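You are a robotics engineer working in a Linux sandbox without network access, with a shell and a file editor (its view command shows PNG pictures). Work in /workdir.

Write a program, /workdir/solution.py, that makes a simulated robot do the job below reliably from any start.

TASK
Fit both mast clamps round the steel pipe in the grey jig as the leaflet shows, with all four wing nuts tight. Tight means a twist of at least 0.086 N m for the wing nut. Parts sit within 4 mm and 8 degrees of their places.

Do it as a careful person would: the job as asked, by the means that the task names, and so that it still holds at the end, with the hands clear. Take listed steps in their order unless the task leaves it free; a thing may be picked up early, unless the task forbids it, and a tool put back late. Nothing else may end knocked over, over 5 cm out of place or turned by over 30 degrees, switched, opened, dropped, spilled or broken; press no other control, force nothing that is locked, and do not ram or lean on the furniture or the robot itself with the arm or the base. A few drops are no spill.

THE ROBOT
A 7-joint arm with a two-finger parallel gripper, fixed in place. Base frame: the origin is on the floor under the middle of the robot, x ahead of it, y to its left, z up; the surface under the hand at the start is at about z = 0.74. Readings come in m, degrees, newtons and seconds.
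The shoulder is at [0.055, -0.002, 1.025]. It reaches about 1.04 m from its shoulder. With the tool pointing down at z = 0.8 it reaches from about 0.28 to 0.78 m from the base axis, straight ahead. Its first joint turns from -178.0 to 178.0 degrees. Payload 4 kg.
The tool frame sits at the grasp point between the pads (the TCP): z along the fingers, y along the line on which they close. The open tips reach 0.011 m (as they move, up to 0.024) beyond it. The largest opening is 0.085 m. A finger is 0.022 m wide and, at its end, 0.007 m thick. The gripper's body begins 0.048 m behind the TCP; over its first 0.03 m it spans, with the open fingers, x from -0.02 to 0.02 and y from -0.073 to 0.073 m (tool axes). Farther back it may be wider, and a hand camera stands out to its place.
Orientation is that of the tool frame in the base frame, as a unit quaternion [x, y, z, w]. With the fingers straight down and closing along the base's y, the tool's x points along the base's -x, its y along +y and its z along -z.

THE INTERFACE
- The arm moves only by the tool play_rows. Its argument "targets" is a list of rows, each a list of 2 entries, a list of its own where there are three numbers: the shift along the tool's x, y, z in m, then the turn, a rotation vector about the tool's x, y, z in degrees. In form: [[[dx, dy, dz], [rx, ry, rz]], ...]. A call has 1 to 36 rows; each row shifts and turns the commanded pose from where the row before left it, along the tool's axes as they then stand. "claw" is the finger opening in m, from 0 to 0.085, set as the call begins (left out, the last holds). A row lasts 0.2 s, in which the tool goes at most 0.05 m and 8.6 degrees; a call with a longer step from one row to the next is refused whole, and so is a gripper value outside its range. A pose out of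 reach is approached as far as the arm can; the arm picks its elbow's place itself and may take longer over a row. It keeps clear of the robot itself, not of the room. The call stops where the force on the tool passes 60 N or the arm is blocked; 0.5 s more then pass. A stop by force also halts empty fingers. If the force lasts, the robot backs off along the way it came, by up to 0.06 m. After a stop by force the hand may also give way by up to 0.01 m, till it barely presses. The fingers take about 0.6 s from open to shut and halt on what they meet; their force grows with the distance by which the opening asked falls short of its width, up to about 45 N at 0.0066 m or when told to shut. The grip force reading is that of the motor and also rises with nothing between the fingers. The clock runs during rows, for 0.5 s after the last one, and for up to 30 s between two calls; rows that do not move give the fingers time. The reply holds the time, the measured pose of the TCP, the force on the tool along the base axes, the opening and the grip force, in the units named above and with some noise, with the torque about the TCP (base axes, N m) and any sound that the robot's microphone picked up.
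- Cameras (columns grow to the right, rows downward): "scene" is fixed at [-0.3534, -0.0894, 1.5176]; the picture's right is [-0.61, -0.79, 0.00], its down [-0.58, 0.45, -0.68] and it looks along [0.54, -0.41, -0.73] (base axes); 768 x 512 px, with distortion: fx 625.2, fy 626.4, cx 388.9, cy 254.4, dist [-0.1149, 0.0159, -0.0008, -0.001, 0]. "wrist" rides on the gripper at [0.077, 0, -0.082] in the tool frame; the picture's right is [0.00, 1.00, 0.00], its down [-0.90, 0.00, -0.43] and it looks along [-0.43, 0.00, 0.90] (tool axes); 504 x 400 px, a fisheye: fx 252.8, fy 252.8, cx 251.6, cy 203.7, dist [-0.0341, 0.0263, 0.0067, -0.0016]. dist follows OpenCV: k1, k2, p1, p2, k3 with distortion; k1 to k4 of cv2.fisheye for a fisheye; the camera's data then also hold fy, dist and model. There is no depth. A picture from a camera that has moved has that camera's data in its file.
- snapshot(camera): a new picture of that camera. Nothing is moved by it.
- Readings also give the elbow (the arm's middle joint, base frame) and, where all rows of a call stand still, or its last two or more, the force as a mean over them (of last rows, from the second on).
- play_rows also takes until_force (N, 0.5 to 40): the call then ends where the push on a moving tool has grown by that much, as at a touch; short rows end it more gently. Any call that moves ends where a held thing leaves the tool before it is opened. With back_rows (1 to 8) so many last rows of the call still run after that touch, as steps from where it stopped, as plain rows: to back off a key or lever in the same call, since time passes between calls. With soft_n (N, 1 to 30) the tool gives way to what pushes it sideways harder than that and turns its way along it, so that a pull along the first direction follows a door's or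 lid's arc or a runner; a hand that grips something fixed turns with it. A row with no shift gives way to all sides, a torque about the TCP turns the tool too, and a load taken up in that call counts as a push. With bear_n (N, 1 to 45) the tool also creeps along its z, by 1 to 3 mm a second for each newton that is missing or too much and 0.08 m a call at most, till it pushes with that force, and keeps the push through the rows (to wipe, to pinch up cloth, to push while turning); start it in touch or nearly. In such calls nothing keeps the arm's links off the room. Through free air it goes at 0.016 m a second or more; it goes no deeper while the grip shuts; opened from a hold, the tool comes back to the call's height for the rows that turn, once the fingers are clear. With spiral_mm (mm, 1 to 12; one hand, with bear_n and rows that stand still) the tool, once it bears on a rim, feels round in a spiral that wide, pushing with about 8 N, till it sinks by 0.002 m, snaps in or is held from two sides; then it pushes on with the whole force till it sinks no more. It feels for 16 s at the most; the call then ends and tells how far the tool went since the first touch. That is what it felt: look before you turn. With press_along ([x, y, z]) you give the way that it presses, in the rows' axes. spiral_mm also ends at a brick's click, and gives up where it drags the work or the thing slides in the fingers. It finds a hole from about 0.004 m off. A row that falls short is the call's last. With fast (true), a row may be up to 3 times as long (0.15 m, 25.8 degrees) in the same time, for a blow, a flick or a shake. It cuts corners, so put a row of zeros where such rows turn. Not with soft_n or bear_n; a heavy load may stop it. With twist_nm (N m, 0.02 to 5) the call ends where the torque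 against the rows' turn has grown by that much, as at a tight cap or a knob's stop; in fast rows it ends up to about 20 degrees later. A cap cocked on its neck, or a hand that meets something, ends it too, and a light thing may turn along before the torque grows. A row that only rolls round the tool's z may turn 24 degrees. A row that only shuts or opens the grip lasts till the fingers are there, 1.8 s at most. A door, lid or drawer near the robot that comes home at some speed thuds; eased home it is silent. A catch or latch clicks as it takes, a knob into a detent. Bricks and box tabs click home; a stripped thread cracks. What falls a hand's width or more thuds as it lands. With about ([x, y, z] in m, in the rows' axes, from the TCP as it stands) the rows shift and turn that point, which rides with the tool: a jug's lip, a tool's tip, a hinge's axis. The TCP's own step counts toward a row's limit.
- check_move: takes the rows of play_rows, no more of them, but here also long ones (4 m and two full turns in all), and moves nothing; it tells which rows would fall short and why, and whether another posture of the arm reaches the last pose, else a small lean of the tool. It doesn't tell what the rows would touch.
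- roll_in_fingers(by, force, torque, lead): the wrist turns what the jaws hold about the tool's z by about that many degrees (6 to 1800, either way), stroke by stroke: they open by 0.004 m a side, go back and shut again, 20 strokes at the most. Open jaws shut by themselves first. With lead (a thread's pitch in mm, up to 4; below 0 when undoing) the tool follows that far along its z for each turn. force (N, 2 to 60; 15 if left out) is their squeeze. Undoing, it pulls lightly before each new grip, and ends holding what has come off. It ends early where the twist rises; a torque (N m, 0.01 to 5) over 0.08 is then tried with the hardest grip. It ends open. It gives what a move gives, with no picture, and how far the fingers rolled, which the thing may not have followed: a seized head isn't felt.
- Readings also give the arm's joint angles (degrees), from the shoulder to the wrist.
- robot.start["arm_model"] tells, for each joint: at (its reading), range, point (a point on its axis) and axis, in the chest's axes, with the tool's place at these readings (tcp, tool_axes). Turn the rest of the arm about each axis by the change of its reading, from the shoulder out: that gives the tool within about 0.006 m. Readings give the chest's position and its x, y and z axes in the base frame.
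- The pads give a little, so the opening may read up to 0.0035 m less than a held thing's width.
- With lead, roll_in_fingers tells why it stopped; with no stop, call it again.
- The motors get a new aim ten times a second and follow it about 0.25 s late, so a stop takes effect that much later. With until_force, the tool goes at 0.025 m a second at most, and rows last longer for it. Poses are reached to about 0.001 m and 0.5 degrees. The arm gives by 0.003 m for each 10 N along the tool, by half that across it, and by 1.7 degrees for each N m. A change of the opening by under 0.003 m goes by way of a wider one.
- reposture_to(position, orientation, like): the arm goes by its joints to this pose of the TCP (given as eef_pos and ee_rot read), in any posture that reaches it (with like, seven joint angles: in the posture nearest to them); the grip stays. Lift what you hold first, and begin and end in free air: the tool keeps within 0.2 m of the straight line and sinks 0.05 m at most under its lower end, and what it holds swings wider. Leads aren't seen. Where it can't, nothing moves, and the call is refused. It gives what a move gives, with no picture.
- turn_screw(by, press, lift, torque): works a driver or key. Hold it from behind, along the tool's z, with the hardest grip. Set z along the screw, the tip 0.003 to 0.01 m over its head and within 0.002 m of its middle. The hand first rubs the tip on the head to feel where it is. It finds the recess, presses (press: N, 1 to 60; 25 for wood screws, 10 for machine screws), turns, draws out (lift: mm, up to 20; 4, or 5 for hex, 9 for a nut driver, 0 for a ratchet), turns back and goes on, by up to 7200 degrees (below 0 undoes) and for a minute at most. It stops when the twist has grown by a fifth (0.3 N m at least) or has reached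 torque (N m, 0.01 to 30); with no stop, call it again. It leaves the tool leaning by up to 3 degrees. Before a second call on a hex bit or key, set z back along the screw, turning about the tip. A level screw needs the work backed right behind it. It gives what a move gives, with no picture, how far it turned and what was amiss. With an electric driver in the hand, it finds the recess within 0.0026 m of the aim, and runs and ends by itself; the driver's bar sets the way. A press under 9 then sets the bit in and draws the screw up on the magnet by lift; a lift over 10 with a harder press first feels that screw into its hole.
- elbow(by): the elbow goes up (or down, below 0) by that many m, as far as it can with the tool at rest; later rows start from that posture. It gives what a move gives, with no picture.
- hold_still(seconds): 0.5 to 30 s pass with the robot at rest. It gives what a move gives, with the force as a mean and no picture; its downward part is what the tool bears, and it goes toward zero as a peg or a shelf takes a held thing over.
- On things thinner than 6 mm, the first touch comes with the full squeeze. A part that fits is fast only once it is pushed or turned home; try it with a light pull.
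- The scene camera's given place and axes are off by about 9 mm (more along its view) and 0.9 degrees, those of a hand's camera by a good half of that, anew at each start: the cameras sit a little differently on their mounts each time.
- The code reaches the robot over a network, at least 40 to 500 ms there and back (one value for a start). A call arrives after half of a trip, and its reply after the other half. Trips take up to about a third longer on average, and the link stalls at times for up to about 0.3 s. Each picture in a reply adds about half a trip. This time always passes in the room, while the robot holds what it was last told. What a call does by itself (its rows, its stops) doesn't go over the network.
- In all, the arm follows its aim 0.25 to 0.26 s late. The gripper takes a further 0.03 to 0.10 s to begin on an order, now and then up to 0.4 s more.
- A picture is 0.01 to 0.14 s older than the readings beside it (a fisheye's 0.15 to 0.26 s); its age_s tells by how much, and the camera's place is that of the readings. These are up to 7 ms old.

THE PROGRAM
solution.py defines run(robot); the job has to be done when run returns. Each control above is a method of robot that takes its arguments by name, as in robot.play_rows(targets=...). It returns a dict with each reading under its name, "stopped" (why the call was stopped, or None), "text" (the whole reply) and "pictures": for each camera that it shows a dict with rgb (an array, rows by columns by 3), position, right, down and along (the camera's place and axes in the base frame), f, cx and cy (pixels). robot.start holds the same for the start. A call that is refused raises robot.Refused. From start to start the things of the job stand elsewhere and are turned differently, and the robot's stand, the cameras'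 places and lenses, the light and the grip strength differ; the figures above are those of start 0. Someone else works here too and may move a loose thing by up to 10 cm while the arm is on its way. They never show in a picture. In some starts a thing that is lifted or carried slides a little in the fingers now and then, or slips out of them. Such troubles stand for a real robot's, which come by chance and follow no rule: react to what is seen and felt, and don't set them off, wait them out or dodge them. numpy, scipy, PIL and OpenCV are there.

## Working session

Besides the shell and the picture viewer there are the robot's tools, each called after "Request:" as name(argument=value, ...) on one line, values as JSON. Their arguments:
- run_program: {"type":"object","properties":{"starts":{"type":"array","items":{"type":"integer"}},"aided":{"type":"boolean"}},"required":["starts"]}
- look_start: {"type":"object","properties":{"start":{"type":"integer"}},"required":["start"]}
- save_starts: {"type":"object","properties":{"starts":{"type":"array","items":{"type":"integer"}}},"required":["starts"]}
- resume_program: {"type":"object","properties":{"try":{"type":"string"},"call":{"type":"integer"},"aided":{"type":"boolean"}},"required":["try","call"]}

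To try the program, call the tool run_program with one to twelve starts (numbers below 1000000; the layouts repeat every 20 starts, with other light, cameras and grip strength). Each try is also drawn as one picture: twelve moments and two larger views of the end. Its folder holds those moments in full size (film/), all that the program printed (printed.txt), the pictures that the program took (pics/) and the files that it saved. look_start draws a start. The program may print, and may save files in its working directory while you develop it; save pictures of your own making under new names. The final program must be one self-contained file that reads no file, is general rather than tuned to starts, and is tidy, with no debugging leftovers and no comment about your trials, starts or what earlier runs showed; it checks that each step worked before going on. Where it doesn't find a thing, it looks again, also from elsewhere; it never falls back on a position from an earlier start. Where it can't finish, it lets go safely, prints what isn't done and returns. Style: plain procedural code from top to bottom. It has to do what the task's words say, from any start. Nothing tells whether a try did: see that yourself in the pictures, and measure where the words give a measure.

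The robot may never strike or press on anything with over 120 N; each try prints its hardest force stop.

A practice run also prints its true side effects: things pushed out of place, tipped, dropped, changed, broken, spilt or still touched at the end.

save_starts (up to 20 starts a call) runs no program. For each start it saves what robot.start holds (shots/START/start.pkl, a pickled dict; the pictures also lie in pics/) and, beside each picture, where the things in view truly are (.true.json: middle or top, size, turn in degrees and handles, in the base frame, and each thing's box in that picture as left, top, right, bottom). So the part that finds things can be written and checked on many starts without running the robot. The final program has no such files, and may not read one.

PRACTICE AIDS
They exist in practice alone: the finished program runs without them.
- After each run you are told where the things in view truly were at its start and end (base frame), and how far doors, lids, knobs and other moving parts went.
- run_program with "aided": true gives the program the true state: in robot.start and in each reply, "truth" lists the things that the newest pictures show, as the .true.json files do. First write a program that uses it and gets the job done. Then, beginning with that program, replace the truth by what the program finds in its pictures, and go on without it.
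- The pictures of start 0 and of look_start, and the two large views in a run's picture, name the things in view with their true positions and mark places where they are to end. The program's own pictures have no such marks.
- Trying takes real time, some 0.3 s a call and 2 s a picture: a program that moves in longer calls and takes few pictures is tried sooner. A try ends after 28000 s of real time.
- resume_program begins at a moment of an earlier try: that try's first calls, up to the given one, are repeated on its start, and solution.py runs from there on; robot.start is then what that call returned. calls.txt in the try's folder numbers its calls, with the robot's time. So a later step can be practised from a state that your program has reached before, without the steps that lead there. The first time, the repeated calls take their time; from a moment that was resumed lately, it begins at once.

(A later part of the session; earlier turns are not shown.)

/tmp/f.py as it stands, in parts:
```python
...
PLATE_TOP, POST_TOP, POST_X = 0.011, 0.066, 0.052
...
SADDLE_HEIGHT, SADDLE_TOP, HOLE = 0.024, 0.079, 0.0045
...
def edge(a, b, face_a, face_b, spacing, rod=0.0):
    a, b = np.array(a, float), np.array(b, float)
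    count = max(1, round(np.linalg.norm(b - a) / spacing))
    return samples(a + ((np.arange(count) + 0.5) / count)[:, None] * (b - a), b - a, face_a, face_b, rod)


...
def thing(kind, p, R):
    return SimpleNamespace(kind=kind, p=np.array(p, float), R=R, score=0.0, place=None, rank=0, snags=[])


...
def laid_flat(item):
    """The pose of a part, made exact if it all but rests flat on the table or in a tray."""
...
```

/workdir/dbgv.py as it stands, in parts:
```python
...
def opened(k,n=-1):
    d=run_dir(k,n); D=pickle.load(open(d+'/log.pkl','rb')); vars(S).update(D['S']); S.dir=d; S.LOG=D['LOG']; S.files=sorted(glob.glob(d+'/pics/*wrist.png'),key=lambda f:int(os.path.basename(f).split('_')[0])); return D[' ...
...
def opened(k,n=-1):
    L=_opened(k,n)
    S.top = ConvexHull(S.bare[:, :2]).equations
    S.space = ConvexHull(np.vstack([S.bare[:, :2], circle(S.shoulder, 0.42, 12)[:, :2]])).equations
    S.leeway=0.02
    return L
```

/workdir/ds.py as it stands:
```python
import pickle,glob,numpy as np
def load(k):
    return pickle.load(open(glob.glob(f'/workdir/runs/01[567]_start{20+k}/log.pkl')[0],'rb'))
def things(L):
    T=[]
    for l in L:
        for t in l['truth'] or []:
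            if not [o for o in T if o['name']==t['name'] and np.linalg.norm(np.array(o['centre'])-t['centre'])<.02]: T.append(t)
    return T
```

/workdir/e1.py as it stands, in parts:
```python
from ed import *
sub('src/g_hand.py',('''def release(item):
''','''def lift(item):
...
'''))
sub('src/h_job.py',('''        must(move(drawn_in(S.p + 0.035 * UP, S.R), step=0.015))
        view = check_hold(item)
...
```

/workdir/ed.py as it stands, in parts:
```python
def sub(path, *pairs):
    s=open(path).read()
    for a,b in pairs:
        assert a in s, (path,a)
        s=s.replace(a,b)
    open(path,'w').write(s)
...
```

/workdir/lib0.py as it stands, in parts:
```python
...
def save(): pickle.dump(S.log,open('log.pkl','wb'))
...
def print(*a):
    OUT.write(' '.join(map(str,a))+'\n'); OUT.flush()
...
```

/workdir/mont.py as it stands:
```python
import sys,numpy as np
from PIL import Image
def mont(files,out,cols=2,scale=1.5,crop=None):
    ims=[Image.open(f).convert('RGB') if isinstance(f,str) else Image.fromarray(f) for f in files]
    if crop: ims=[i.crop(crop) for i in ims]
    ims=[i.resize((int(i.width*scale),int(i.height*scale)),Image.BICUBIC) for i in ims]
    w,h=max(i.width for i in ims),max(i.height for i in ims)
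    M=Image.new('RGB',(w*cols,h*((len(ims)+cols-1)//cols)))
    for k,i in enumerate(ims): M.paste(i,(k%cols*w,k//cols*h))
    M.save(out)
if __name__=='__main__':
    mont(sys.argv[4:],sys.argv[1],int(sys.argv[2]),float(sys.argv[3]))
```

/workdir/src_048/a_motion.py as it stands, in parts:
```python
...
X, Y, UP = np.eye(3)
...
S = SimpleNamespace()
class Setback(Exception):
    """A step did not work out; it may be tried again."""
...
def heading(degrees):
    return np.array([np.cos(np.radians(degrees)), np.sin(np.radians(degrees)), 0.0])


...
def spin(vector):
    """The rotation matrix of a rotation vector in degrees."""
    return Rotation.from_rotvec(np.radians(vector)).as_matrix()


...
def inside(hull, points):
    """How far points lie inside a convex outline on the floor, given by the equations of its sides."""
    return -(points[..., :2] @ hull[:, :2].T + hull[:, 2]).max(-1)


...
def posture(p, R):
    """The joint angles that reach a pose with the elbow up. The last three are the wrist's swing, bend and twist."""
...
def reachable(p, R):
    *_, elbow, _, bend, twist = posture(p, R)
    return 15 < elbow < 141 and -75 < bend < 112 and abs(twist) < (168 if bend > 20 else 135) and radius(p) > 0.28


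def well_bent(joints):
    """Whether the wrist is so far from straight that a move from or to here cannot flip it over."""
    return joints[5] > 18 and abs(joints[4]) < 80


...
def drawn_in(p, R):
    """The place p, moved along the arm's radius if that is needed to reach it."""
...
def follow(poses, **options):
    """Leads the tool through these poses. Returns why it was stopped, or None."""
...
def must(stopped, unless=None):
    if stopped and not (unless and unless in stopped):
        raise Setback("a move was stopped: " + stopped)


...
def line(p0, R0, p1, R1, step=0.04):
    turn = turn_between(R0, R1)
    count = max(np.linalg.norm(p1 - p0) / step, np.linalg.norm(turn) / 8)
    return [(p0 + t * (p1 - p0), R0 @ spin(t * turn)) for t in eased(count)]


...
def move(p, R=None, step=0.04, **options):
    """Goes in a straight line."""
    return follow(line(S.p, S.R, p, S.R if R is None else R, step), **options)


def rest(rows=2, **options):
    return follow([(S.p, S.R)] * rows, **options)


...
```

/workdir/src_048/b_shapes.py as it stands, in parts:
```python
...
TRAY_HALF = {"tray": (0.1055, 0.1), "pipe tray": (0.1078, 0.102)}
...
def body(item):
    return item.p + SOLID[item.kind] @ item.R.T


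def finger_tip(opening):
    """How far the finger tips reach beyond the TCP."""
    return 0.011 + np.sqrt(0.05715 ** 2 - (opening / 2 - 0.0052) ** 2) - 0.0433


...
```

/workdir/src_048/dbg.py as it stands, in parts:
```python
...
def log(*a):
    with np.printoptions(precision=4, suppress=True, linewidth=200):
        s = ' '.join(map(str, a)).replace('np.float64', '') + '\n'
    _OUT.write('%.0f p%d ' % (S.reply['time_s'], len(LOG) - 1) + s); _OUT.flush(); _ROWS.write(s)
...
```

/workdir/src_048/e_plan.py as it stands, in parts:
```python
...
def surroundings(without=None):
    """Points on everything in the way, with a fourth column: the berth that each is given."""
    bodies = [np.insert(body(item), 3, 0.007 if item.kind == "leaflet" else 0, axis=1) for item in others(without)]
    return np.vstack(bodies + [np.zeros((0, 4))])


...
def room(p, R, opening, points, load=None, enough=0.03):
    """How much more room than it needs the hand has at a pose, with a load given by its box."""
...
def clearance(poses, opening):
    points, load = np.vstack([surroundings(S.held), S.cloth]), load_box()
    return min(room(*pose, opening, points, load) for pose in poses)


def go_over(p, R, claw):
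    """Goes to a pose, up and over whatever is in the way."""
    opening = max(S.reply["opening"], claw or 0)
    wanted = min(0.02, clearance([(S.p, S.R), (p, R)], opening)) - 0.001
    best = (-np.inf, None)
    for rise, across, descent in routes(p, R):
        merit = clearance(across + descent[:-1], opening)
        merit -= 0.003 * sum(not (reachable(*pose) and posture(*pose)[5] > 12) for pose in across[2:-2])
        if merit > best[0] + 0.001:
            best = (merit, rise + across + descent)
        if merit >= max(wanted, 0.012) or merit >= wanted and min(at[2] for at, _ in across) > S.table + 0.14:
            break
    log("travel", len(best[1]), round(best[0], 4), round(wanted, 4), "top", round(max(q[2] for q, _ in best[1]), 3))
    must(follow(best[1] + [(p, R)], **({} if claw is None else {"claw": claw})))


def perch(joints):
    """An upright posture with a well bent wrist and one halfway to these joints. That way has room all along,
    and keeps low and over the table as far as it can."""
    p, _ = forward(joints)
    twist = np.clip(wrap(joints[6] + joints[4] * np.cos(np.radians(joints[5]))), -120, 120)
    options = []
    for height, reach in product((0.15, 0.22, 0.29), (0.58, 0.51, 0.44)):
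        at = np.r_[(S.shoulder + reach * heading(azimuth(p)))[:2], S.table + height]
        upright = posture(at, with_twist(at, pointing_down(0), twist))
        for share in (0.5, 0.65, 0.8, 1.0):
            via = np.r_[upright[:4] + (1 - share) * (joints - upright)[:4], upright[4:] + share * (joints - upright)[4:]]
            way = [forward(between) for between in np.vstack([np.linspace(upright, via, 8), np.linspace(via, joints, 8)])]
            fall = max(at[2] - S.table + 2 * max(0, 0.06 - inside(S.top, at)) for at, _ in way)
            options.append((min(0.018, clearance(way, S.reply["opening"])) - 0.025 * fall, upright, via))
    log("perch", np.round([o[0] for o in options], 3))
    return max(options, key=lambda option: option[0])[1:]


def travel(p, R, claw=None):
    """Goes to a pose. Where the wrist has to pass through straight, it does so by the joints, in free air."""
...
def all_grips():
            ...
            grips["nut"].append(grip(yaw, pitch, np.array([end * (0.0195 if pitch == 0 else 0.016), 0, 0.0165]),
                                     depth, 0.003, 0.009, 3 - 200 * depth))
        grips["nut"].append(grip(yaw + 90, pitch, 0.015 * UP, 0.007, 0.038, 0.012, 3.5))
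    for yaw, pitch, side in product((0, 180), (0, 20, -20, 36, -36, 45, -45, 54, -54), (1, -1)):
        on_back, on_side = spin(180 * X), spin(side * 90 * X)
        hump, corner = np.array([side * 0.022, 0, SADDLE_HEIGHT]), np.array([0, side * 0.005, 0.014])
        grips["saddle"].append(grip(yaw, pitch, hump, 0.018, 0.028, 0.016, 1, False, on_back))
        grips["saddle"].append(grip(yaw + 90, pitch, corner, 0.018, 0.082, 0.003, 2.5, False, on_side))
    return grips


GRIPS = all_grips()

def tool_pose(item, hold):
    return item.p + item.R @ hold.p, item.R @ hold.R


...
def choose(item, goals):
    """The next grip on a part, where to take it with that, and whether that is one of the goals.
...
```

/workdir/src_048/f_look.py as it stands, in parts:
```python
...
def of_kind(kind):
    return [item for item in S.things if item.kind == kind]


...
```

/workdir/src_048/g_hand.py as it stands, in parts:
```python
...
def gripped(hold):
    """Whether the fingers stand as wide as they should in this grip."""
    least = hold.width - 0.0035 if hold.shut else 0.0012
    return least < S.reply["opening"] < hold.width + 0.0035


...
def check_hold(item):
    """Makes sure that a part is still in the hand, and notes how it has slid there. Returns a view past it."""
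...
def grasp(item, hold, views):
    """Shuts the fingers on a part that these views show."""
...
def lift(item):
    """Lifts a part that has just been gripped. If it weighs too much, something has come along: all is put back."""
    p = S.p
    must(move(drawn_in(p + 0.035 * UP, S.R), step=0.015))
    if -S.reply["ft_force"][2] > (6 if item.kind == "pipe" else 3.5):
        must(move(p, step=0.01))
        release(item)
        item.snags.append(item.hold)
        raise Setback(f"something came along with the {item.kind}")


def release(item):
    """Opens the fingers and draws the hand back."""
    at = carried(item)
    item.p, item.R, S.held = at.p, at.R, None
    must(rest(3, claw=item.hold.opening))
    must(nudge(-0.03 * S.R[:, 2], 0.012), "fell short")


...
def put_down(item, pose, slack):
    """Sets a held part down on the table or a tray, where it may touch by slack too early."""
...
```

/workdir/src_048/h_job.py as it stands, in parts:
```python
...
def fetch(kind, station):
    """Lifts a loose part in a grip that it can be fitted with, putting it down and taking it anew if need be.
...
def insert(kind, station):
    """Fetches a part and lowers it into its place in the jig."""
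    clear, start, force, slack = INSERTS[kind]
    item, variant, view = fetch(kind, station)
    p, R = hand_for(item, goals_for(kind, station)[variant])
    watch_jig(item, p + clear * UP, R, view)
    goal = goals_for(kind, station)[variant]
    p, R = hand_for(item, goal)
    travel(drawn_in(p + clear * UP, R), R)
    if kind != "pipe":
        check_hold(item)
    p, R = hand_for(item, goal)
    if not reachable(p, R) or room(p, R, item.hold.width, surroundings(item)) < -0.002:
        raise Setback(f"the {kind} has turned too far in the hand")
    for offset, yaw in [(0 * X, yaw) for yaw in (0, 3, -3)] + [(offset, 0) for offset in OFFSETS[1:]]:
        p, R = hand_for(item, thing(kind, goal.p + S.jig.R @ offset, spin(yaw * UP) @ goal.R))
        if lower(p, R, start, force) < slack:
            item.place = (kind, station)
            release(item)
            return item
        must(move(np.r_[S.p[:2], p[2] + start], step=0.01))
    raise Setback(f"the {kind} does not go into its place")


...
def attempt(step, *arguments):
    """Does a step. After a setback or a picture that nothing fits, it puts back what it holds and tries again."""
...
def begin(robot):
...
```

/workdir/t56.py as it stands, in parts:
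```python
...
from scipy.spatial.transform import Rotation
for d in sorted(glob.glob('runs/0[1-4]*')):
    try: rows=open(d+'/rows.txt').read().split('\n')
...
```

```bash
cd /workdir && grep -n -A4 "^def inside" src/*.py; grep -n "S.top" src/*.py | grep -v test_ | cut -c1-200; grep -n "\.shut" src/[a-h]_*.py | cut -c1-170; grep -n -A8 "^def reachable\|^def well_bent" src/a_motion.py
PYTHONPATH=. python - <<'E'
from ed import sub
sub('src/e_plan.py',
('''    return grips


GRIPS''','''    for hold in grips["saddle"]:  # a light squeeze does not flick a saddle away if it slips out
        hold.shut = hold.width - 0.003
    return grips


GRIPS'''),
('''def go_over(p, R, claw):''','''def way_inland(p, R):
    """A level way for a carried part from a pose to where it is well over the table, as far as there is room."""
    ends = [p + far * heading(a) for far in (0.03, 0.06, 0.09) for a in range(0, 360, 30)]
    for end in sorted([p] + ends, key=lambda end: 0.3 * np.linalg.norm(end - p) - min(inside(S.top, end), 0.08)):
        if end is p:
            return []
        if reachable(end, R) and well_bent(posture(end, R)) and clearance(line(p, R, end, R, 0.015), S.reply["opening"]) > 0.004:
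            return line(p, R, end, R, 0.025)


def go_over(p, R, claw):'''),
('''product((0.15, 0.22, 0.29), (0.58, 0.51, 0.44)):''','''product((0.15, 0.22, 0.29), (0.58, 0.51, 0.44, 0.65)):'''),
('''max(0, 0.06 - inside(S.top, at))''','''max(0, 0.1 - inside(S.top, at))'''),
)
sub('src/e_plan.py',
('''        if reachable(end, R) and well_bent(posture(end, R)) and clearance(line(p, R, end, R, 0.015), S.reply["opening"]) > 0.004:
            return line(p, R, end, R, 0.025)''','''        way = line(p, R, end, R, 0.02)
        if all(reachable(*pose) and well_bent(posture(*pose)) for pose in way) and clearance(way, S.reply["opening"]) > 0.004:
            return way'''))
sub('src/g_hand.py',
('least = hold.width - 0.0035 if hold.shut else 0.0012','least = max(hold.width - 0.0035, hold.shut + 0.0012) if hold.shut else 0.0012'),
('''    """Lifts a part that has just been gripped. If it weighs too much, something has come along: all is put back."""
    p = S.p
    must(move(drawn_in(p + 0.035 * UP, S.R), step=0.015))
''','''    """Lifts a gripped part, away from the table's edge. If it weighs too much, something came along: all is put back."""
    p, R = S.p, S.R
    above = drawn_in(p + 0.035 * UP, R)
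    must(follow(line(p, R, above, R, 0.015) + way_inland(above, R)))
'''),
('''        must(move(p, step=0.01))
        release(item)''','''        must(follow(line(S.p, R, above, R, 0.02) + line(above, R, p, R, 0.01)))
        release(item)'''))
sub('src/h_job.py',
('''        raise Setback(f"the {kind} has turned too far in the hand")
''','''        raise Setback(f"the {kind} has turned too far in the hand")
    if kind == "saddle":
        must(move(p + start * UP, R))
        must(rest(2, claw=item.hold.width - 0.007))
'''))
E
cat > src/test_soft.py <<'E'

def nm(R):
    z = R[2]; return 'up' if z[2] > .7 else 'back' if z[2] < -.7 else 'side' if abs(z[1]) > .7 else 'end'
def goals_for(kind, station):
    return [thing(kind, S.jig.p + S.jig.R @ [station * POST_X, 0, SADDLE_TOP], S.jig.R @ spin(yaw * UP)) for yaw in (90, -90)]
def carry():
    item = fetch('saddle', 1)[0]
    while S.reply['time_s'] < 300:
        p, R = S.p, S.R
        travel(drawn_in(np.r_[(p + 0.3 * (S.jig.p - p))[:2], S.table + 0.13], R), R)
        put_down(item, laid_flat(item), 0.02); item.rank = -5
        if S.reply['time_s'] > 285: return
        grasp(item, item.hold, [])
        lift(item)
        check_hold(item)
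_locate = locate
def locate(item):
    v = _locate(item); log('LIES', nm(item.R), item.p)
    if S.reply['time_s'] > 310: raise KeyError
    return v
def _run(robot):
    begin(robot)
    attempt(survey)
    try: attempt(carry)
    except KeyError: pass
E
python final.py /tmp/f.py; python build.py 99 8 && cat src/test_soft.py >> solution.py
```

```text
src/a_motion.py:54:def inside(hull, points):
src/a_motion.py-55-    """How far points lie inside a convex outline on the floor, given by the equations of its sides."""
src/a_motion.py-56-    return -(points[..., :2] @ hull[:, :2].T + hull[:, 2]).max(-1)
src/a_motion.py-57-
src/a_motion.py-58-
src/d_find.py:273:    S.top = ConvexHull(S.bare[:, :2]).equations
src/e_plan.py:106:            fall = max(at[2] - S.table + 2 * max(0, 0.06 - inside(S.top, at)) for at, _ in way)
src/e_plan.py:204:    inland = np.minimum(inside(S.top, spots), 0.1)
src/f_look.py:224:        jig = next((jig for jig in found if inside(S.top, jig.p) > -0.04), None)
src/h_job.py:326:    S.top, S.space, S.leeway = -UP[None], -UP[None], LEEWAYS[0]
src/e_plan.py:257:                hold.shut = 0
src/g_hand.py:34:    least = hold.width - 0.0035 if hold.shut else 0.0012
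src/g_hand.py:65:    if item.hold.shut:
src/g_hand.py:100:    must(rest(3, claw=hold.shut))
src/g_hand.py:103:    item.snags, item.rank = item.snags[:-1] if hold.shut else [], -1
src/g_hand.py:189:    if item and S.reply["opening"] < item.hold.shut + 0.0012:
src/h_job.py:30:        log("chosen", kind, hold and round(hold.width, 4), hold and hold.shut > 0, final, hold and posture(*tool_pose(item, hold)).round())
src/h_job.py:36:        put_down(item, pose, 0.008 if hold.shut else 0.02)
112:def reachable(p, R):
113-    *_, elbow, _, bend, twist = posture(p, R)
114-    return 15 < elbow < 141 and -75 < bend < 112 and abs(twist) < (168 if bend > 20 else 135) and radius(p) > 0.28
115-
116-
117:def well_bent(joints):
118-    """Whether the wrist is so far from straight that a move from or to here cannot flip it over."""
119-    return joints[5] > 18 and abs(joints[4]) < 80
120-
121-
122-def with_twist(p, R, twist):
123-    """The tool axes R rolled so that the last joint reads this twist."""
124-    return R @ spin((twist_at(p, R) - twist) * UP)
125-
undefined set()
unused globals set()
long lines [(1018, 126)]
2068 lines
```

Request:
run_program(starts=[140,149,144,138,130,123,125,136,62,70,72,83], aided=true)

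```text
start 140: the program ran to its end; ended at 308 s after 227 calls; force stops 0; side effects: none; picture: runs/049_start140/film.png
truly, at the start (base frame, m): grey clamp jig middle [0.159, -0.514, 0.773], turned 143.0 degrees; short steel pipe middle [0.449, -0.653, 0.77], turned -170.0 degrees; u-bolt middle [0.483, -0.545, 0.758], turned 100.0 degrees; pipe saddle middle [-0.113, -0.641, 0.756], turned -34.0 degrees; u-bolt middle [0.38, -0.563, 0.758], turned 100.0 degrees; pipe saddle middle [-0.045, -0.403, 0.752], turned 54.0 degrees; wing nut middle [0.004, -0.477, 0.75], turned 99.0 degrees; wing nut middle [-0.094, -0.47, 0.75], turned 13.0 degrees; wing nut middle [0.008, -0.708, 0.75], turned -143.0 degrees; wing nut middle [-0.188, -0.626, 0.754], turned -93.0 degrees; red pipe tray middle [0.439, -0.599, 0.749], turned -170.0 degrees
truly, at the end (base frame, m): grey clamp jig middle [0.152, -0.585, 0.773], turned 143.0 degrees; u-bolt middle [0.483, -0.545, 0.758], turned 100.0 degrees; pipe saddle middle [-0.113, -0.641, 0.756], turned -34.0 degrees; u-bolt middle [0.38, -0.563, 0.758], turned 100.0 degrees; pipe saddle middle [-0.068, -0.412, 0.752], turned 25.0 degrees; wing nut middle [0.004, -0.477, 0.75], turned 99.0 degrees; wing nut middle [-0.094, -0.47, 0.75], turned 13.0 degrees; wing nut middle [0.008, -0.708, 0.75], turned -143.0 degrees; wing nut middle [-0.188, -0.626, 0.754], turned -93.0 degrees; red saddle tray middle [-0.13, -0.608, 0.746], turned 180.0 degrees; blue shorts middle [-0.359, -0.732, 0.772]
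Setback: the jig does not show clearly
Setback: a move was stopped: stopped in row 9: the held thing left the tool; the commanded pose is now the measured one

start 149: the program ran to its end; ended at 298 s after 194 calls; force stops 0; side effects: none; picture: runs/049_start149/film.png
truly, at the start (base frame, m): grey clamp jig middle [0.585, -0.072, 0.773], turned 39.0 degrees; short steel pipe middle [0.717, 0.171, 0.77], turned -91.0 degrees; u-bolt middle [0.617, 0.225, 0.758], turned 179.0 degrees; pipe saddle middle [0.474, -0.277, 0.752], turned 119.0 degrees; u-bolt middle [0.615, 0.121, 0.758], turned 179.0 degrees; pipe saddle middle [0.799, -0.431, 0.752], turned -134.0 degrees; wing nut middle [0.684, -0.434, 0.754], turned 166.0 degrees; wing nut middle [0.687, -0.307, 0.754], turned 42.0 degrees; wing nut middle [0.577, -0.22, 0.75], turned 165.0 degrees; wing nut middle [0.545, -0.525, 0.75], turned 143.0 degrees; red pipe tray middle [0.662, 0.172, 0.749], turned -91.0 degrees; mast clamps leaflet middle [0.882, -0.15, 0.873], turned -89.0 degrees
truly, at the end (base frame, m): grey clamp jig middle [0.494, -0.111, 0.773], turned 40.0 degrees; short steel pipe middle [0.717, 0.171, 0.77], turned -91.0 degrees; u-bolt middle [0.617, 0.225, 0.758], turned 179.0 degrees; pipe saddle middle [0.573, -0.315, 0.761], turned 121.0 degrees; u-bolt middle [0.615, 0.121, 0.758], turned 179.0 degrees; pipe saddle middle [0.799, -0.431, 0.752], turned -134.0 degrees; wing nut middle [0.684, -0.434, 0.754], turned 166.0 degrees; wing nut middle [0.687, -0.307, 0.754], turned 42.0 degrees; wing nut middle [0.581, -0.223, 0.75], turned 173.0 degrees; wing nut middle [0.545, -0.525, 0.75], turned 143.0 degrees; red saddle tray middle [0.658, -0.38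, 0.746], turned -90.0 degrees; mast clamps leaflet middle [0.882, -0.15, 0.873], turned -89.0 degrees; blue shorts middle [0.782, -0.609, 0.772]
Setback: the jig does not show clearly
Setback: a move was stopped: stopped in row 6: the held thing left the tool; the commanded pose is now the measured one

start 144: the program ran to its end; ended at 301 s after 209 calls; force stops 0; side effects: saddle is still touched; picture: runs/049_start144/film.png
truly, at the start (base frame, m): grey clamp jig middle [0.609, -0.043, 0.773], turned -73.0 degrees; short steel pipe middle [0.756, 0.237, 0.77], turned -95.0 degrees; u-bolt middle [0.661, 0.298, 0.758], turned 175.0 degrees; pipe saddle middle [0.52, -0.266, 0.752], turned 173.0 degrees; u-bolt middle [0.651, 0.194, 0.758], turned 175.0 degrees; pipe saddle middle [0.674, -0.386, 0.756], turned 175.0 degrees; wing nut middle [0.527, -0.435, 0.75], turned 39.0 degrees; wing nut middle [0.764, -0.234, 0.754], turned 29.0 degrees; wing nut middle [0.575, -0.246, 0.75], turned -176.0 degrees; wing nut middle [0.662, -0.296, 0.754], turned 32.0 degrees; red pipe tray middle [0.701, 0.242, 0.749], turned -95.0 degrees
truly, at the end (base frame, m): grey clamp jig middle [0.609, -0.043, 0.773], turned -73.0 degrees; short steel pipe middle [0.756, 0.237, 0.77], turned -95.0 degrees; u-bolt middle [0.661, 0.298, 0.758], turned 175.0 degrees; pipe saddle middle [0.562, -0.336, 0.786], turned 36.0 degrees; u-bolt middle [0.651, 0.194, 0.758], turned 175.0 degrees; pipe saddle middle [0.674, -0.386, 0.756], turned 175.0 degrees; wing nut middle [0.527, -0.435, 0.75], turned 39.0 degrees; wing nut middle [0.764, -0.234, 0.754], turned 29.0 degrees; wing nut middle [0.579, -0.246, 0.75], turned -170.0 degrees; wing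 nut middle [0.662, -0.296, 0.754], turned 32.0 degrees; red saddle tray middle [0.708, -0.326, 0.746], turned -90.0 degrees; blue shorts middle [0.832, -0.559, 0.772]; mast clamps leaflet middle [0.938, -0.08, 0.873], turned -91.0 degrees
Setback: a move was stopped: stopped in row 10: the held thing left the tool; the commanded pose is now the measured one
Setback: a move was stopped: stopped in row 9: the held thing left the tool; the commanded pose is now the measured one

start 138: the program ran to its end; ended at 297 s after 212 calls; force stops 0; side effects: none; picture: runs/049_start138/film.png
truly, at the start (base frame, m): grey clamp jig middle [0.593, -0.128, 0.773], turned -90.0 degrees; short steel pipe middle [0.642, 0.185, 0.77], turned -79.0 degrees; u-bolt middle [0.533, 0.217, 0.758], turned -169.0 degrees; pipe saddle middle [0.403, -0.372, 0.752], turned 31.0 degrees; u-bolt middle [0.553, 0.115, 0.758], turned -169.0 degrees; pipe saddle middle [0.623, -0.456, 0.756], turned 88.0 degrees; wing nut middle [0.522, 0.013, 0.75], turned 30.0 degrees; wing nut middle [0.76, -0.327, 0.75], turned 4.0 degrees; wing nut middle [0.47, -0.266, 0.75], turned 45.0 degrees; wing nut middle [0.482, -0.382, 0.75], turned 16.0 degrees; mast clamps leaflet middle [0.825, -0.06, 0.873], turned -89.0 degrees; red saddle tray middle [0.608, -0.38, 0.746], turned -90.0 degrees; red pipe tray middle [0.588, 0.175, 0.749], turned -79.0 degrees
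truly, at the end (base frame, m): grey clamp jig middle [0.647, -0.062, 0.773], turned -90.0 degrees; short steel pipe middle [0.642, 0.185, 0.77], turned -79.0 degrees; u-bolt middle [0.533, 0.217, 0.758], turned -169.0 degrees; pipe saddle middle [0.402, -0.374, 0.752], turned 31.0 degrees; u-bolt middle [0.553, 0.115, 0.758], turned -169.0 degrees; pipe saddle middle [0.623, -0.456, 0.756], turned 88.0 degrees; wing nut middle [0.522, 0.013, 0.75], turned 30.0 degrees; wing nut middle [0.76, -0.327, 0.75], turned 4.0 degrees; wing nut middle [0.47, -0.266, 0.75], turned 45.0 degrees; wing nut middle [0.482, -0.382, 0.75], turned 16.0 degrees; red saddle tray middle [0.608, -0.38, 0.746], turned -90.0 degrees; blue shorts middle [0.732, -0.609, 0.772]
Setback: the jig does not show clearly

start 130: the program ran to its end; ended at 295 s after 189 calls; force stops 0; side effects: none; picture: runs/049_start130/film.png
truly, at the start (base frame, m): grey clamp jig middle [0.591, -0.089, 0.773], turned 0.0 degrees; short steel pipe middle [0.672, 0.115, 0.77], turned -86.0 degrees; u-bolt middle [0.567, 0.16, 0.758], turned -176.0 degrees; pipe saddle middle [0.469, -0.253, 0.752], turned 42.0 degrees; u-bolt middle [0.575, 0.056, 0.758], turned -176.0 degrees; pipe saddle middle [0.677, -0.299, 0.752], turned -81.0 degrees; wing nut middle [0.576, -0.281, 0.75], turned -17.0 degrees; wing nut middle [0.426, -0.519, 0.75], turned 174.0 degrees; wing nut middle [0.466, -0.467, 0.75], turned 109.0 degrees; wing nut middle [0.572, -0.575, 0.75], turned 137.0 degrees; red saddle tray middle [0.627, -0.434, 0.746], turned -90.0 degrees
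truly, at the end (base frame, m): grey clamp jig middle [0.591, -0.089, 0.773], turned 0.0 degrees; short steel pipe middle [0.672, 0.115, 0.77], turned -86.0 degrees; u-bolt middle [0.567, 0.16, 0.758], turned -176.0 degrees; pipe saddle middle [0.472, -0.251, 0.752], turned 43.0 degrees; u-bolt middle [0.575, 0.056, 0.758], turned -176.0 degrees; pipe saddle middle [0.677, -0.299, 0.752], turned -81.0 degrees; wing nut middle [0.576, -0.281, 0.75], turned -17.0 degrees; wing nut middle [0.426, -0.519, 0.75], turned 174.0 degrees; wing nut middle [0.466, -0.467, 0.75], turned 109.0 degrees; red saddle tray middle [0.627, -0.434, 0.746], turned -90.0 degrees; mast clamps leaflet middle [0.847, -0.155, 0.873], turned -90.0 degrees; red pipe tray middle [0.617, 0.111, 0.749], turned -86.0 degrees

start 123: the program ran to its end; ended at 314 s after 231 calls; force stops 0; side effects: saddle is still touched; picture: runs/049_start123/film.png
truly, at the start (base frame, m): grey clamp jig middle [0.54, 0.133, 0.773], turned -178.0 degrees; short steel pipe middle [0.693, 0.335, 0.77], turned -92.0 degrees; u-bolt middle [0.594, 0.389, 0.758], turned 178.0 degrees; pipe saddle middle [0.592, -0.389, 0.752], turned 91.0 degrees; u-bolt middle [0.591, 0.285, 0.758], turned 178.0 degrees; pipe saddle middle [0.673, -0.257, 0.756], turned -100.0 degrees; wing nut middle [0.622, -0.029, 0.75], turned -84.0 degrees; wing nut middle [0.81, -0.211, 0.75], turned 95.0 degrees; wing nut middle [0.5, -0.048, 0.75], turned -72.0 degrees; wing nut middle [0.727, 0.009, 0.75], turned -144.0 degrees; red saddle tray middle [0.644, -0.206, 0.746], turned -100.0 degrees
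truly, at the end (base frame, m): grey clamp jig middle [0.54, 0.133, 0.773], turned -178.0 degrees; short steel pipe middle [0.693, 0.335, 0.77], turned -92.0 degrees; u-bolt middle [0.594, 0.389, 0.758], turned 178.0 degrees; pipe saddle middle [0.59, -0.281, 0.756], turned -102.0 degrees; u-bolt middle [0.591, 0.285, 0.758], turned 178.0 degrees; pipe saddle middle [0.673, -0.256, 0.792], turned -100.0 degrees; wing nut middle [0.622, -0.029, 0.75], turned -84.0 degrees; wing nut middle [0.81, -0.211, 0.75], turned 95.0 degrees; wing nut middle [0.5, -0.048, 0.75], turned -72.0 degrees; wing nut middle [0.727, 0.009, 0.75], turned -144.0 degrees; red saddle tray middle [0.643, -0.206, 0.746], turned -100.0 degrees; blue shorts middle [0.782, -0.459, 0.772]; mast clamps leaflet middle [0.89, 0.064, 0.873], turned -94.0 degrees
Setback: a move was stopped: stopped in row 8: the held thing left the tool; the commanded pose is now the measured one
Setback: a move was stopped: stopped in row 1: the held thing left the tool; the commanded pose is now the measured one
Setback: there is no way to grip the saddle
Setback: there is no way to grip the saddle
Setback: there is no way to grip the saddle
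Setback: there is no way to grip the saddle

start 125: the program ran to its end; ended at 287 s after 199 calls; force stops 0; side effects: none; picture: runs/049_start125/film.png
truly, at the start (base frame, m): grey clamp jig middle [0.749, 0.036, 0.773], turned -70.0 degrees; short steel pipe middle [0.804, 0.296, 0.77], turned -86.0 degrees; u-bolt middle [0.7, 0.34, 0.758], turned -176.0 degrees; pipe saddle middle [0.84, -0.237, 0.756], turned 33.0 degrees; u-bolt middle [0.708, 0.237, 0.758], turned -176.0 degrees; pipe saddle middle [0.856, -0.378, 0.754], turned 100.0 degrees; wing nut middle [0.612, -0.316, 0.75], turned 134.0 degrees; wing nut middle [0.683, -0.162, 0.75], turned 21.0 degrees; wing nut middle [0.601, -0.263, 0.75], turned -165.0 degrees; wing nut middle [0.646, -0.395, 0.75], turned 76.0 degrees
truly, at the end (base frame, m): grey clamp jig middle [0.749, 0.036, 0.773], turned -70.0 degrees; short steel pipe middle [0.804, 0.296, 0.77], turned -86.0 degrees; pipe saddle middle [0.843, -0.231, 0.756], turned 32.0 degrees; u-bolt middle [0.708, 0.237, 0.758], turned -176.0 degrees; pipe saddle middle [0.856, -0.378, 0.754], turned 100.0 degrees; wing nut middle [0.612, -0.316, 0.75], turned 134.0 degrees; wing nut middle [0.683, -0.162, 0.75], turned 21.0 degrees; wing nut middle [0.601, -0.263, 0.75], turned -165.0 degrees; wing nut middle [0.646, -0.395, 0.75], turned 76.0 degrees; red saddle tray middle [0.758, -0.28, 0.746], turned -90.0 degrees; blue shorts middle [0.882, -0.509, 0.772]; mast clamps leaflet middle [0.986, 0.069, 0.873], turned -90.0 degrees
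Setback: a move was stopped: stopped in row 5: the held thing left the tool; the commanded pose is now the measured one

start 136: the program ran to its end; ended at 351 s after 186 calls; force stops 0; side effects: none; picture: runs/049_start136/film.png
truly, at the start (base frame, m): grey clamp jig middle [0.466, 0.215, 0.773], turned 113.0 degrees; short steel pipe middle [0.615, 0.463, 0.77], turned -93.0 degrees; u-bolt middle [0.516, 0.519, 0.758], turned 177.0 degrees; pipe saddle middle [0.585, -0.081, 0.756], turned 158.0 degrees; u-bolt middle [0.512, 0.415, 0.758], turned 177.0 degrees; pipe saddle middle [0.402, -0.162, 0.752], turned 27.0 degrees; wing nut middle [0.605, -0.171, 0.754], turned -142.0 degrees; wing nut middle [0.696, -0.029, 0.75], turned 57.0 degrees; wing nut middle [0.646, 0.119, 0.75], turned 82.0 degrees; wing nut middle [0.413, -0.004, 0.75], turned 146.0 degrees; red pipe tray middle [0.56, 0.465, 0.749], turned -93.0 degrees
truly, at the end (base frame, m): grey clamp jig middle [0.466, 0.215, 0.773], turned 113.0 degrees; short steel pipe middle [0.615, 0.463, 0.77], turned -93.0 degrees; u-bolt middle [0.516, 0.519, 0.758], turned 177.0 degrees; pipe saddle middle [0.585, -0.081, 0.756], turned 158.0 degrees; u-bolt middle [0.512, 0.415, 0.758], turned 177.0 degrees; pipe saddle middle [0.606, 0.26, 0.781], turned -154.0 degrees; wing nut middle [0.605, -0.171, 0.754], turned -142.0 degrees; wing nut middle [0.696, -0.029, 0.75], turned 57.0 degrees; wing nut middle [0.646, 0.119, 0.75], turned 82.0 degrees; wing nut middle [0.413, -0.004, 0.75], turned 146.0 degrees; mast clamps leaflet middle [0.789, 0.231, 0.873], turned -90.0 degrees; red pipe tray middle [0.56, 0.465, 0.749], turned -93.0 degrees; red saddle tray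 middle [0.558, -0.08, 0.746], turned -90.0 degrees; teal t-shirt middle [0.677, 0.719, 0.777]
Setback: a move was stopped: stopped in row 1: the held thing left the tool; the commanded pose is now the measured one

start 62: the program ran to its end; ended at 314 s after 161 calls; force stops 0; side effects: none; picture: runs/049_start62/film.png
truly, at the start (base frame, m): grey clamp jig middle [0.52, -0.143, 0.773], turned 154.0 degrees; short steel pipe middle [0.695, 0.194, 0.77], turned -84.0 degrees; u-bolt middle [0.59, 0.235, 0.758], turned -174.0 degrees; pipe saddle middle [0.709, -0.105, 0.752], turned 23.0 degrees; u-bolt middle [0.6, 0.132, 0.758], turned -174.0 degrees; pipe saddle middle [0.463, -0.358, 0.752], turned 157.0 degrees; wing nut middle [0.628, 0.017, 0.75], turned -124.0 degrees; wing nut middle [0.525, -0.277, 0.75], turned 127.0 degrees; wing nut middle [0.788, -0.442, 0.75], turned -105.0 degrees; wing nut middle [0.557, -0.529, 0.75], turned 1.0 degrees
truly, at the end (base frame, m): grey clamp jig middle [0.52, -0.143, 0.773], turned 154.0 degrees; short steel pipe middle [0.695, 0.194, 0.77], turned -84.0 degrees; u-bolt middle [0.59, 0.235, 0.758], turned -174.0 degrees; pipe saddle middle [0.709, -0.105, 0.752], turned 23.0 degrees; u-bolt middle [0.6, 0.132, 0.758], turned -174.0 degrees; pipe saddle middle [0.471, -0.371, 0.752], turned -132.0 degrees; wing nut middle [0.628, 0.017, 0.75], turned -124.0 degrees; wing nut middle [0.525, -0.277, 0.75], turned 127.0 degrees; wing nut middle [0.788, -0.442, 0.75], turned -105.0 degrees; wing nut middle [0.557, -0.529, 0.75], turned 1.0 degrees; red saddle tray middle [0.658, -0.38, 0.746], turned -90.0 degrees; blue shorts middle [0.782, -0.609, 0.772]; mast clamps leaflet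 middle [0.884, -0.168, 0.873], turned -92.0 degrees
Setback: a move was stopped: stopped in row 1: the held thing left the tool; the commanded pose is now the measured one

start 70: the program ran to its end; ended at 305 s after 215 calls; force stops 0; side effects: none; picture: runs/049_start70/film.png
truly, at the start (base frame, m): grey clamp jig middle [0.591, -0.089, 0.773], turned 0.0 degrees; short steel pipe middle [0.672, 0.115, 0.77], turned -86.0 degrees; u-bolt middle [0.567, 0.16, 0.758], turned -176.0 degrees; pipe saddle middle [0.469, -0.253, 0.752], turned 42.0 degrees; u-bolt middle [0.575, 0.056, 0.758], turned -176.0 degrees; pipe saddle middle [0.677, -0.299, 0.752], turned -81.0 degrees; wing nut middle [0.576, -0.281, 0.75], turned -17.0 degrees; wing nut middle [0.426, -0.519, 0.75], turned 174.0 degrees; wing nut middle [0.466, -0.467, 0.75], turned 109.0 degrees; wing nut middle [0.572, -0.575, 0.75], turned 137.0 degrees; red pipe tray middle [0.617, 0.111, 0.749], turned -86.0 degrees
truly, at the end (base frame, m): grey clamp jig middle [0.591, -0.089, 0.773], turned 0.0 degrees; short steel pipe middle [0.672, 0.115, 0.77], turned -86.0 degrees; u-bolt middle [0.567, 0.16, 0.758], turned -176.0 degrees; pipe saddle middle [0.47, -0.251, 0.752], turned 40.0 degrees; u-bolt middle [0.575, 0.056, 0.758], turned -176.0 degrees; pipe saddle middle [0.677, -0.299, 0.752], turned -81.0 degrees; wing nut middle [0.576, -0.281, 0.75], turned -17.0 degrees; wing nut middle [0.426, -0.519, 0.75], turned 174.0 degrees; wing nut middle [0.466, -0.467, 0.75], turned 109.0 degrees; wing nut middle [0.572, -0.575, 0.75], turned 137.0 degrees; red saddle tray middle [0.627, -0.434, 0.746], turned -90.0 degrees; mast clamps leaflet middle [0.847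, -0.155, 0.873], turned -90.0 degrees; red pipe tray middle [0.617, 0.111, 0.749], turned -86.0 degrees

start 72: the program ran to its end; ended at 310 s after 194 calls; force stops 0; side effects: saddle is still touched; picture: runs/049_start72/film.png
truly, at the start (base frame, m): grey clamp jig middle [0.437, 0.195, 0.773], turned -56.0 degrees; short steel pipe middle [0.593, 0.471, 0.77], turned -95.0 degrees; u-bolt middle [0.498, 0.532, 0.758], turned 175.0 degrees; pipe saddle middle [0.625, 0.095, 0.752], turned 22.0 degrees; u-bolt middle [0.488, 0.428, 0.758], turned 175.0 degrees; pipe saddle middle [0.592, -0.14, 0.756], turned -123.0 degrees; wing nut middle [0.64, 0.248, 0.75], turned 27.0 degrees; wing nut middle [0.619, 0.196, 0.75], turned 129.0 degrees; wing nut middle [0.676, -0.063, 0.75], turned -73.0 degrees; wing nut middle [0.572, 0.051, 0.75], turned 85.0 degrees; red pipe tray middle [0.539, 0.476, 0.749], turned -95.0 degrees
truly, at the end (base frame, m): grey clamp jig middle [0.437, 0.195, 0.773], turned -56.0 degrees; short steel pipe middle [0.593, 0.471, 0.77], turned -95.0 degrees; u-bolt middle [0.498, 0.532, 0.758], turned 175.0 degrees; pipe saddle middle [0.625, 0.095, 0.752], turned 22.0 degrees; u-bolt middle [0.488, 0.428, 0.758], turned 175.0 degrees; pipe saddle middle [0.59, -0.132, 0.791], turned -146.0 degrees; wing nut middle [0.64, 0.248, 0.75], turned 27.0 degrees; wing nut middle [0.619, 0.196, 0.75], turned 129.0 degrees; wing nut middle [0.676, -0.063, 0.75], turned -73.0 degrees; wing nut middle [0.572, 0.051, 0.75], turned 85.0 degrees; red saddle tray middle [0.558, -0.08, 0.746], turned -90.0 degrees; blue shorts middle [0.682, -0.309, 0.772]
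Setback: a move was stopped: stopped in row 5: the held thing left the tool; the commanded pose is now the measured one

start 83: the program ran to its end; ended at 310 s after 194 calls; force stops 0; side effects: saddle is still touched; picture: runs/049_start83/film.png
truly, at the start (base frame, m): grey clamp jig middle [0.54, 0.133, 0.773], turned -178.0 degrees; short steel pipe middle [0.693, 0.335, 0.77], turned -92.0 degrees; u-bolt middle [0.594, 0.389, 0.758], turned 178.0 degrees; pipe saddle middle [0.592, -0.389, 0.752], turned 91.0 degrees; u-bolt middle [0.591, 0.285, 0.758], turned 178.0 degrees; pipe saddle middle [0.673, -0.257, 0.756], turned -100.0 degrees; wing nut middle [0.622, -0.029, 0.75], turned -84.0 degrees; wing nut middle [0.81, -0.211, 0.75], turned 95.0 degrees; wing nut middle [0.5, -0.048, 0.75], turned -72.0 degrees; wing nut middle [0.727, 0.009, 0.75], turned -144.0 degrees; red saddle tray middle [0.644, -0.206, 0.746], turned -100.0 degrees
truly, at the end (base frame, m): grey clamp jig middle [0.54, 0.133, 0.773], turned -178.0 degrees; short steel pipe middle [0.693, 0.335, 0.77], turned -92.0 degrees; u-bolt middle [0.594, 0.389, 0.758], turned 178.0 degrees; pipe saddle middle [0.586, -0.232, 0.792], turned 90.0 degrees; u-bolt middle [0.591, 0.285, 0.758], turned 178.0 degrees; pipe saddle middle [0.673, -0.257, 0.756], turned -100.0 degrees; wing nut middle [0.622, -0.029, 0.75], turned -84.0 degrees; wing nut middle [0.81, -0.211, 0.75], turned 95.0 degrees; wing nut middle [0.5, -0.048, 0.75], turned -72.0 degrees; wing nut middle [0.727, 0.009, 0.75], turned -144.0 degrees; red saddle tray middle [0.643, -0.206, 0.746], turned -100.0 degrees; blue shorts middle [0.782, -0.459, 0.772]; mast clamps leaflet middle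 [0.89, 0.064, 0.873], turned -94.0 degrees
Setback: a move was stopped: stopped in row 8: the held thing left the tool; the commanded pose is now the measured one
```

```bash
cd /workdir && sed -i "s#runs/0\[1-4\]\*#runs/'+sys.argv[1]+'*#" t56.py && python t56.py 049; for d in runs/049_*; do echo $d $(grep -c "hold saddle" $d/out.txt) $(grep -E "LIES|SETBACK|Trace" $d/out.txt | awk '{print $3,$4}' | tr '\n' ';'); done; cat runs/049_*/out.txt | grep "hold saddle" | awk '{print $5}' | sort | uniq -c | tr '\n' ' '
```

```text
049_start123 86.1 held 6.1 chosen saddle 0.028 True True  ['rows', '8'] h131 op 0.0264 row 8 moved 12 mm z 0.76 tool [ 10.  -6. 115.]
049_start123 230.1 held 2.8 chosen saddle 0.028 True True  ['rows', '1'] h81 op 0.0253 row 1 moved 52 mm z 0.76 tool [-1. 52. 65.]
049_start125 87.6 held 2.5 chosen saddle 0.028 True True  ['rows', '5'] h81 op 0.0255 row 5 moved 5 mm z 0.76 tool [-23.  -2.  60.]
049_start136 275.7 held 8.4 chosen saddle 0.028 True True  ['rows', '8'] h132 op 0.0251 row 1 moved 63 mm z 0.75 tool [  5.  63. 120.]
049_start140 133.5 held 2.3 chosen saddle 0.028 True True  ['rows', '10'] h77 op 0.0251 row 9 moved 32 mm z 0.75 tool [-31.  -6.  65.]
049_start144 139.0 held 3.4 chosen saddle 0.028 True True  ['rows', '10'] h77 op 0.0253 row 10 moved 12 mm z 0.75 tool [-11.   4.  65.]
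049_start144 261.7 held 2.8 chosen saddle 0.028 True True  ['rows', '9'] h76 op 0.0249 row 9 moved 51 mm z 0.75 tool [-39.  32.  64.]
049_start149 215.2 held 6.3 chosen saddle 0.028 True True  ['rows', '6'] h130 op 0.0249 row 6 moved 120 mm z 0.76 tool [ -2. 121. 108.]
049_start62 158.6 held 12.4 chosen saddle 0.028 True True  ['rows', '2'] h72 op 0.0248 row 1 moved 69 mm z 0.75 tool [-13. -69.  60.]
049_start72 272.2 held 2.4 chosen saddle 0.028 True True  ['rows', '5'] h81 op 0.0251 row 5 moved 10 mm z 0.76 tool [11. 10. 63.]
049_start83 261.6 held 5.9 chosen saddle 0.028 True True  ['rows', '8'] h134 op 0.0276 row 8 moved 6 mm z 0.76 tool [  6.  -4. 118.]
runs/049_start123 6 LIES up;SETBACK a;LIES up;SETBACK a;LIES back;SETBACK there;LIES back;SETBACK there;LIES back;SETBACK there;LIES back;SETBACK there;LIES up;
runs/049_start125 7 LIES up;SETBACK a;LIES up;
runs/049_start130 8 LIES up;
runs/049_start136 7 LIES up;SETBACK a;LIES back;LIES end;
runs/049_start138 6 SETBACK the;LIES up;
runs/049_start140 6 SETBACK the;LIES up;SETBACK a;LIES up;
runs/049_start144 6 LIES up;SETBACK a;LIES up;LIES up;SETBACK a;LIES up;
runs/049_start149 5 SETBACK the;LIES up;SETBACK a;LIES up;
runs/049_start62 4 LIES up;SETBACK a;LIES back;LIES end;LIES up;
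runs/049_start70 8 LIES up;
runs/049_start72 7 LIES up;SETBACK a;LIES up;
runs/049_start83 7 LIES up;SETBACK a;LIES up;
      5 0.0277      19 0.0278      13 0.0279      16 0.028      11 0.0281      12 0.0282       1 0.0819 
```

```bash
cd /workdir && cat dbgv.py | head -30; grep -v travel runs/049_start123/out.txt | awk '$1>228 && $1<275' | cut -c1-200; grep -n -A16 "^def laid_flat" src/d_find.py; grep -n -A10 "^def ground" src/*.py; grep -n -A22 "^def hand_boxes" src/*.py | cut -d- -f3-
```

```text
from dev import *
import PIL.Image as I
def run_dir(k,n=-1): return sorted(glob.glob(f'/workdir/runs/*_start{k}'))[n]
def opened(k,n=-1):
    d=run_dir(k,n); D=pickle.load(open(d+'/log.pkl','rb')); vars(S).update(D['S']); S.dir=d; S.LOG=D['LOG']; S.files=sorted(glob.glob(d+'/pics/*wrist.png'),key=lambda f:int(os.path.basename(f).split('_')[0])); return D['LOG']
def getv(i):
    l=S.LOG[i]; off=len(S.files)-len(S.LOG); pic=dict(l['pic'],rgb=np.array(I.open(S.files[i+off]).convert('RGB')))
    return mask_hand(make_view(pic,l['r']))
def gett(i):
    l=S.LOG[i]; T=[thing(k,p,R) for k,p,R,f in l['things']]
    if l['held']:
        k,p,R=l['held']; v=getv(i); T=[thing(k,v.tcp+v.tool@p,v.tool@R)]+T
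    return T
_opened=opened
def opened(k,n=-1):
    L=_opened(k,n)
    S.top = ConvexHull(S.bare[:, :2]).equations
    S.space = ConvexHull(np.vstack([S.bare[:, :2], circle(S.shoulder, 0.42, 12)[:, :2]])).equations
    S.leeway=0.02
    return L
230 p27 SETBACK a move was stopped: stopped in row 1: the held thing left the tool; the commanded pose is now the measured one
235 p27 ## carry ()
242 p29 located saddle [ 0.5898 -0.2812  0.7453] [-0.01 -0.04 -1.  ] 0.66 [0.87 0.79] vs [-0.2  0.3  1.3] tilt 180
248 p31 located saddle [ 0.5894 -0.2812  0.7461] [-0.02 -0.04 -1.  ] 0.77 [0.92 0.87] vs [-0.7  0.3  2.1] tilt 180
248 p31 LIES back [ 0.5894 -0.2812  0.7461]
248 p31 cost inf
248 p31 cost inf
248 p31 makeshift inf
248 p31 cost inf
248 p31 cost inf
248 p31 makeshift inf
248 p31 cost inf
248 p31 cost inf
248 p31 makeshift inf
248 p31 chosen saddle None None False None
248 p31 SETBACK there is no way to grip the saddle
254 p31 ## carry ()
260 p33 located saddle [ 0.5895 -0.2812  0.7459] [-0.02 -0.04 -1.  ] 0.77 [0.93 0.88] vs [-0.6  0.3  1.9] tilt 180
260 p33 LIES back [ 0.5895 -0.2812  0.7459]
260 p33 cost inf
260 p33 cost inf
260 p33 makeshift inf
260 p33 cost inf
260 p33 cost inf
260 p33 makeshift inf
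260 p33 cost inf
260 p33 cost inf
260 p33 makeshift inf
260 p33 chosen saddle None None False None
260 p33 SETBACK there is no way to grip the saddle
267 p33 ## carry ()
272 p35 located saddle [ 0.5896 -0.2813  0.746 ] [-0.02 -0.03 -1.  ] 0.78 [0.94 0.87] vs [-0.6  0.2  2. ] tilt 180
272 p35 LIES back [ 0.5896 -0.2813  0.746 ]
272 p35 cost inf
272 p35 cost inf
272 p35 makeshift inf
272 p35 cost inf
272 p35 cost inf
272 p35 makeshift inf
272 p35 cost inf
272 p35 cost inf
272 p35 makeshift inf
272 p35 chosen saddle None None False None
272 p35 SETBACK there is no way to grip the saddle
236:def laid_flat(item):
237-    """The pose of a part, made exact if it all but rests flat on the table or in a tray."""
238-    if item.kind in RESTS:
239-        tilt = min((turn_onto(item.R @ lie[2], UP) for lie in RESTS[item.kind]), key=np.linalg.norm)
240-        centre = middle(item)
241-        flat = thing(item.kind, centre + spin(tilt) @ (item.p - centre), spin(tilt) @ item.R)
242-        floor = ground(body(flat))
243-        gap = body(flat)[:, 2].min() - floor.max()
244-        limit = {"nut": 25, "saddle": 4 if item.R[2, 2] > 0.7 else 8, "bolt": 4}[item.kind]
245-        if np.linalg.norm(tilt) < limit and np.ptp(floor) == 0 and gap < 0.003:
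246-            return thing(item.kind, flat.p - gap * UP, flat.R)
247-    return item
248-
249-
250-def find_trays(views, bolts):
251-    """Both trays; the one that the U-bolts lie in has its y pointing from their tips to their bends."""
252-    trays = find(views, "tray", 2)
src/d_find.py:71:def ground(points):
src/d_find.py-72-    """The height of what the trays and the jig's plate offer to stand on under these points."""
src/d_find.py-73-    height = np.full(len(points), S.table)
src/d_find.py-74-    for item in S.things:
src/d_find.py-75-        x, y, _ = np.abs((points - item.p) @ item.R).T
src/d_find.py-76-        if item.kind in TRAY_HALF:
src/d_find.py-77-            height[(x < TRAY_HALF[item.kind][0]) & (y < TRAY_HALF[item.kind][1])] = S.table + TRAY_FLOOR
src/d_find.py-78-        if item.kind == "jig":
src/d_find.py-79-            height[(x < 0.11) & (y < 0.055)] = S.table + PLATE_TOP
src/d_find.py-80-    return height
src/d_find.py-81-
src/b_shapes.py:185:def hand_boxes(opening):
    """The hand as boxes in the tool's axes, each as its lowest and highest corner. The fingers come first."""
    tip, y = finger_tip(opening), opening / 2
    finger = np.array([[[-0.011, y, tip - 0.016], [0.011, y + 0.0075, tip]],
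                       [[-0.011, y, tip - 0.030], [0.011, y + 0.016, tip - 0.016]],
                       [[-0.014, y, tip - 0.040], [0.014, y + 0.025, tip - 0.030]],
                       [[-0.020, y - 0.004, tip - 0.062], [0.020, y + 0.033, tip - 0.040]],
                       [[-0.020, 0.005, -0.100], [0.020, max(0.066, y + 0.032), tip - 0.062]]])
    other = np.sort(finger * [1, -1, 1], axis=1)
    body = [[[-0.038, -0.043, -0.160], [0.038, 0.043, -0.064]],
            [[0.030, -0.020, -0.112], [0.098, 0.020, -0.066]],
            [[-0.065, -0.048, -0.200], [0.085, 0.048, -0.105]],
            [[-0.050, -0.050, -0.360], [0.050, 0.050, -0.200]]]
    return np.concatenate([np.stack([finger, other], axis=1).reshape(-1, 2, 3), body])
```

```bash
cd /workdir && cat > t57.py <<'E'
import dev,sys
from dbgv import *
L=opened(123); i=32
S.things=[thing(*x[:3]) for x in L[i]['things']]; S.jig=of_kind('jig')[0]; S.held=None
sad=min(of_kind('saddle'),key=lambda t:t.R[2,2]); tray=of_kind('saddle tray')[0]
print((sad.p-tray.p)@tray.R,(sad.R.T@tray.R).round(2),TRAY_HALF)
b=(body(tray)-tray.p)@tray.R; print(np.unique(b[:,2].round(4)),np.unique(abs(b[:,1]).round(4))[-4:])
f=laid_flat(sad); print(f is sad, f.p, ((body(f)-tray.p)@tray.R).min(0),((body(f)-tray.p)@tray.R).max(0))
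pts=surroundings(sad)
for h in GRIPS['saddle']:
    p,R=tool_pose(f,h)
    if R[2,2]<-.9: print(h.width,h.opening,reachable(p,R),[round(room(p,R,o,pts)*1e3,1) for o in (h.opening,h.width)],round((p[2]-finger_tip(h.width)-S.table)*1e3,1))
c=choose(sad,goals_for('saddle',1) if 0 else [thing('saddle', S.jig.p + S.jig.R @ [POST_X, 0, SADDLE_TOP], S.jig.R @ spin(yaw * UP)) for yaw in (90, -90)]); print(c[0] and (c[0].width,c[0].shut,c[1].R[2]))
I.open(S.files[33+len(S.files)-len(L)]).save('/tmp/a.png')
E
python t57.py
```

```text
Traceback (most recent call last):
  File "/workdir/t57.py", line 5, in <module>
    sad=min(of_kind('saddle'),key=lambda t:t.R[2,2]); tray=of_kind('saddle tray')[0]
                                                           ~~~~~~~~~~~~~~~~~~~~~~^^^
IndexError: list index out of range
```

View /tmp/a.png

```text
The path /tmp/a.png does not exist. Please provide a valid path.
```

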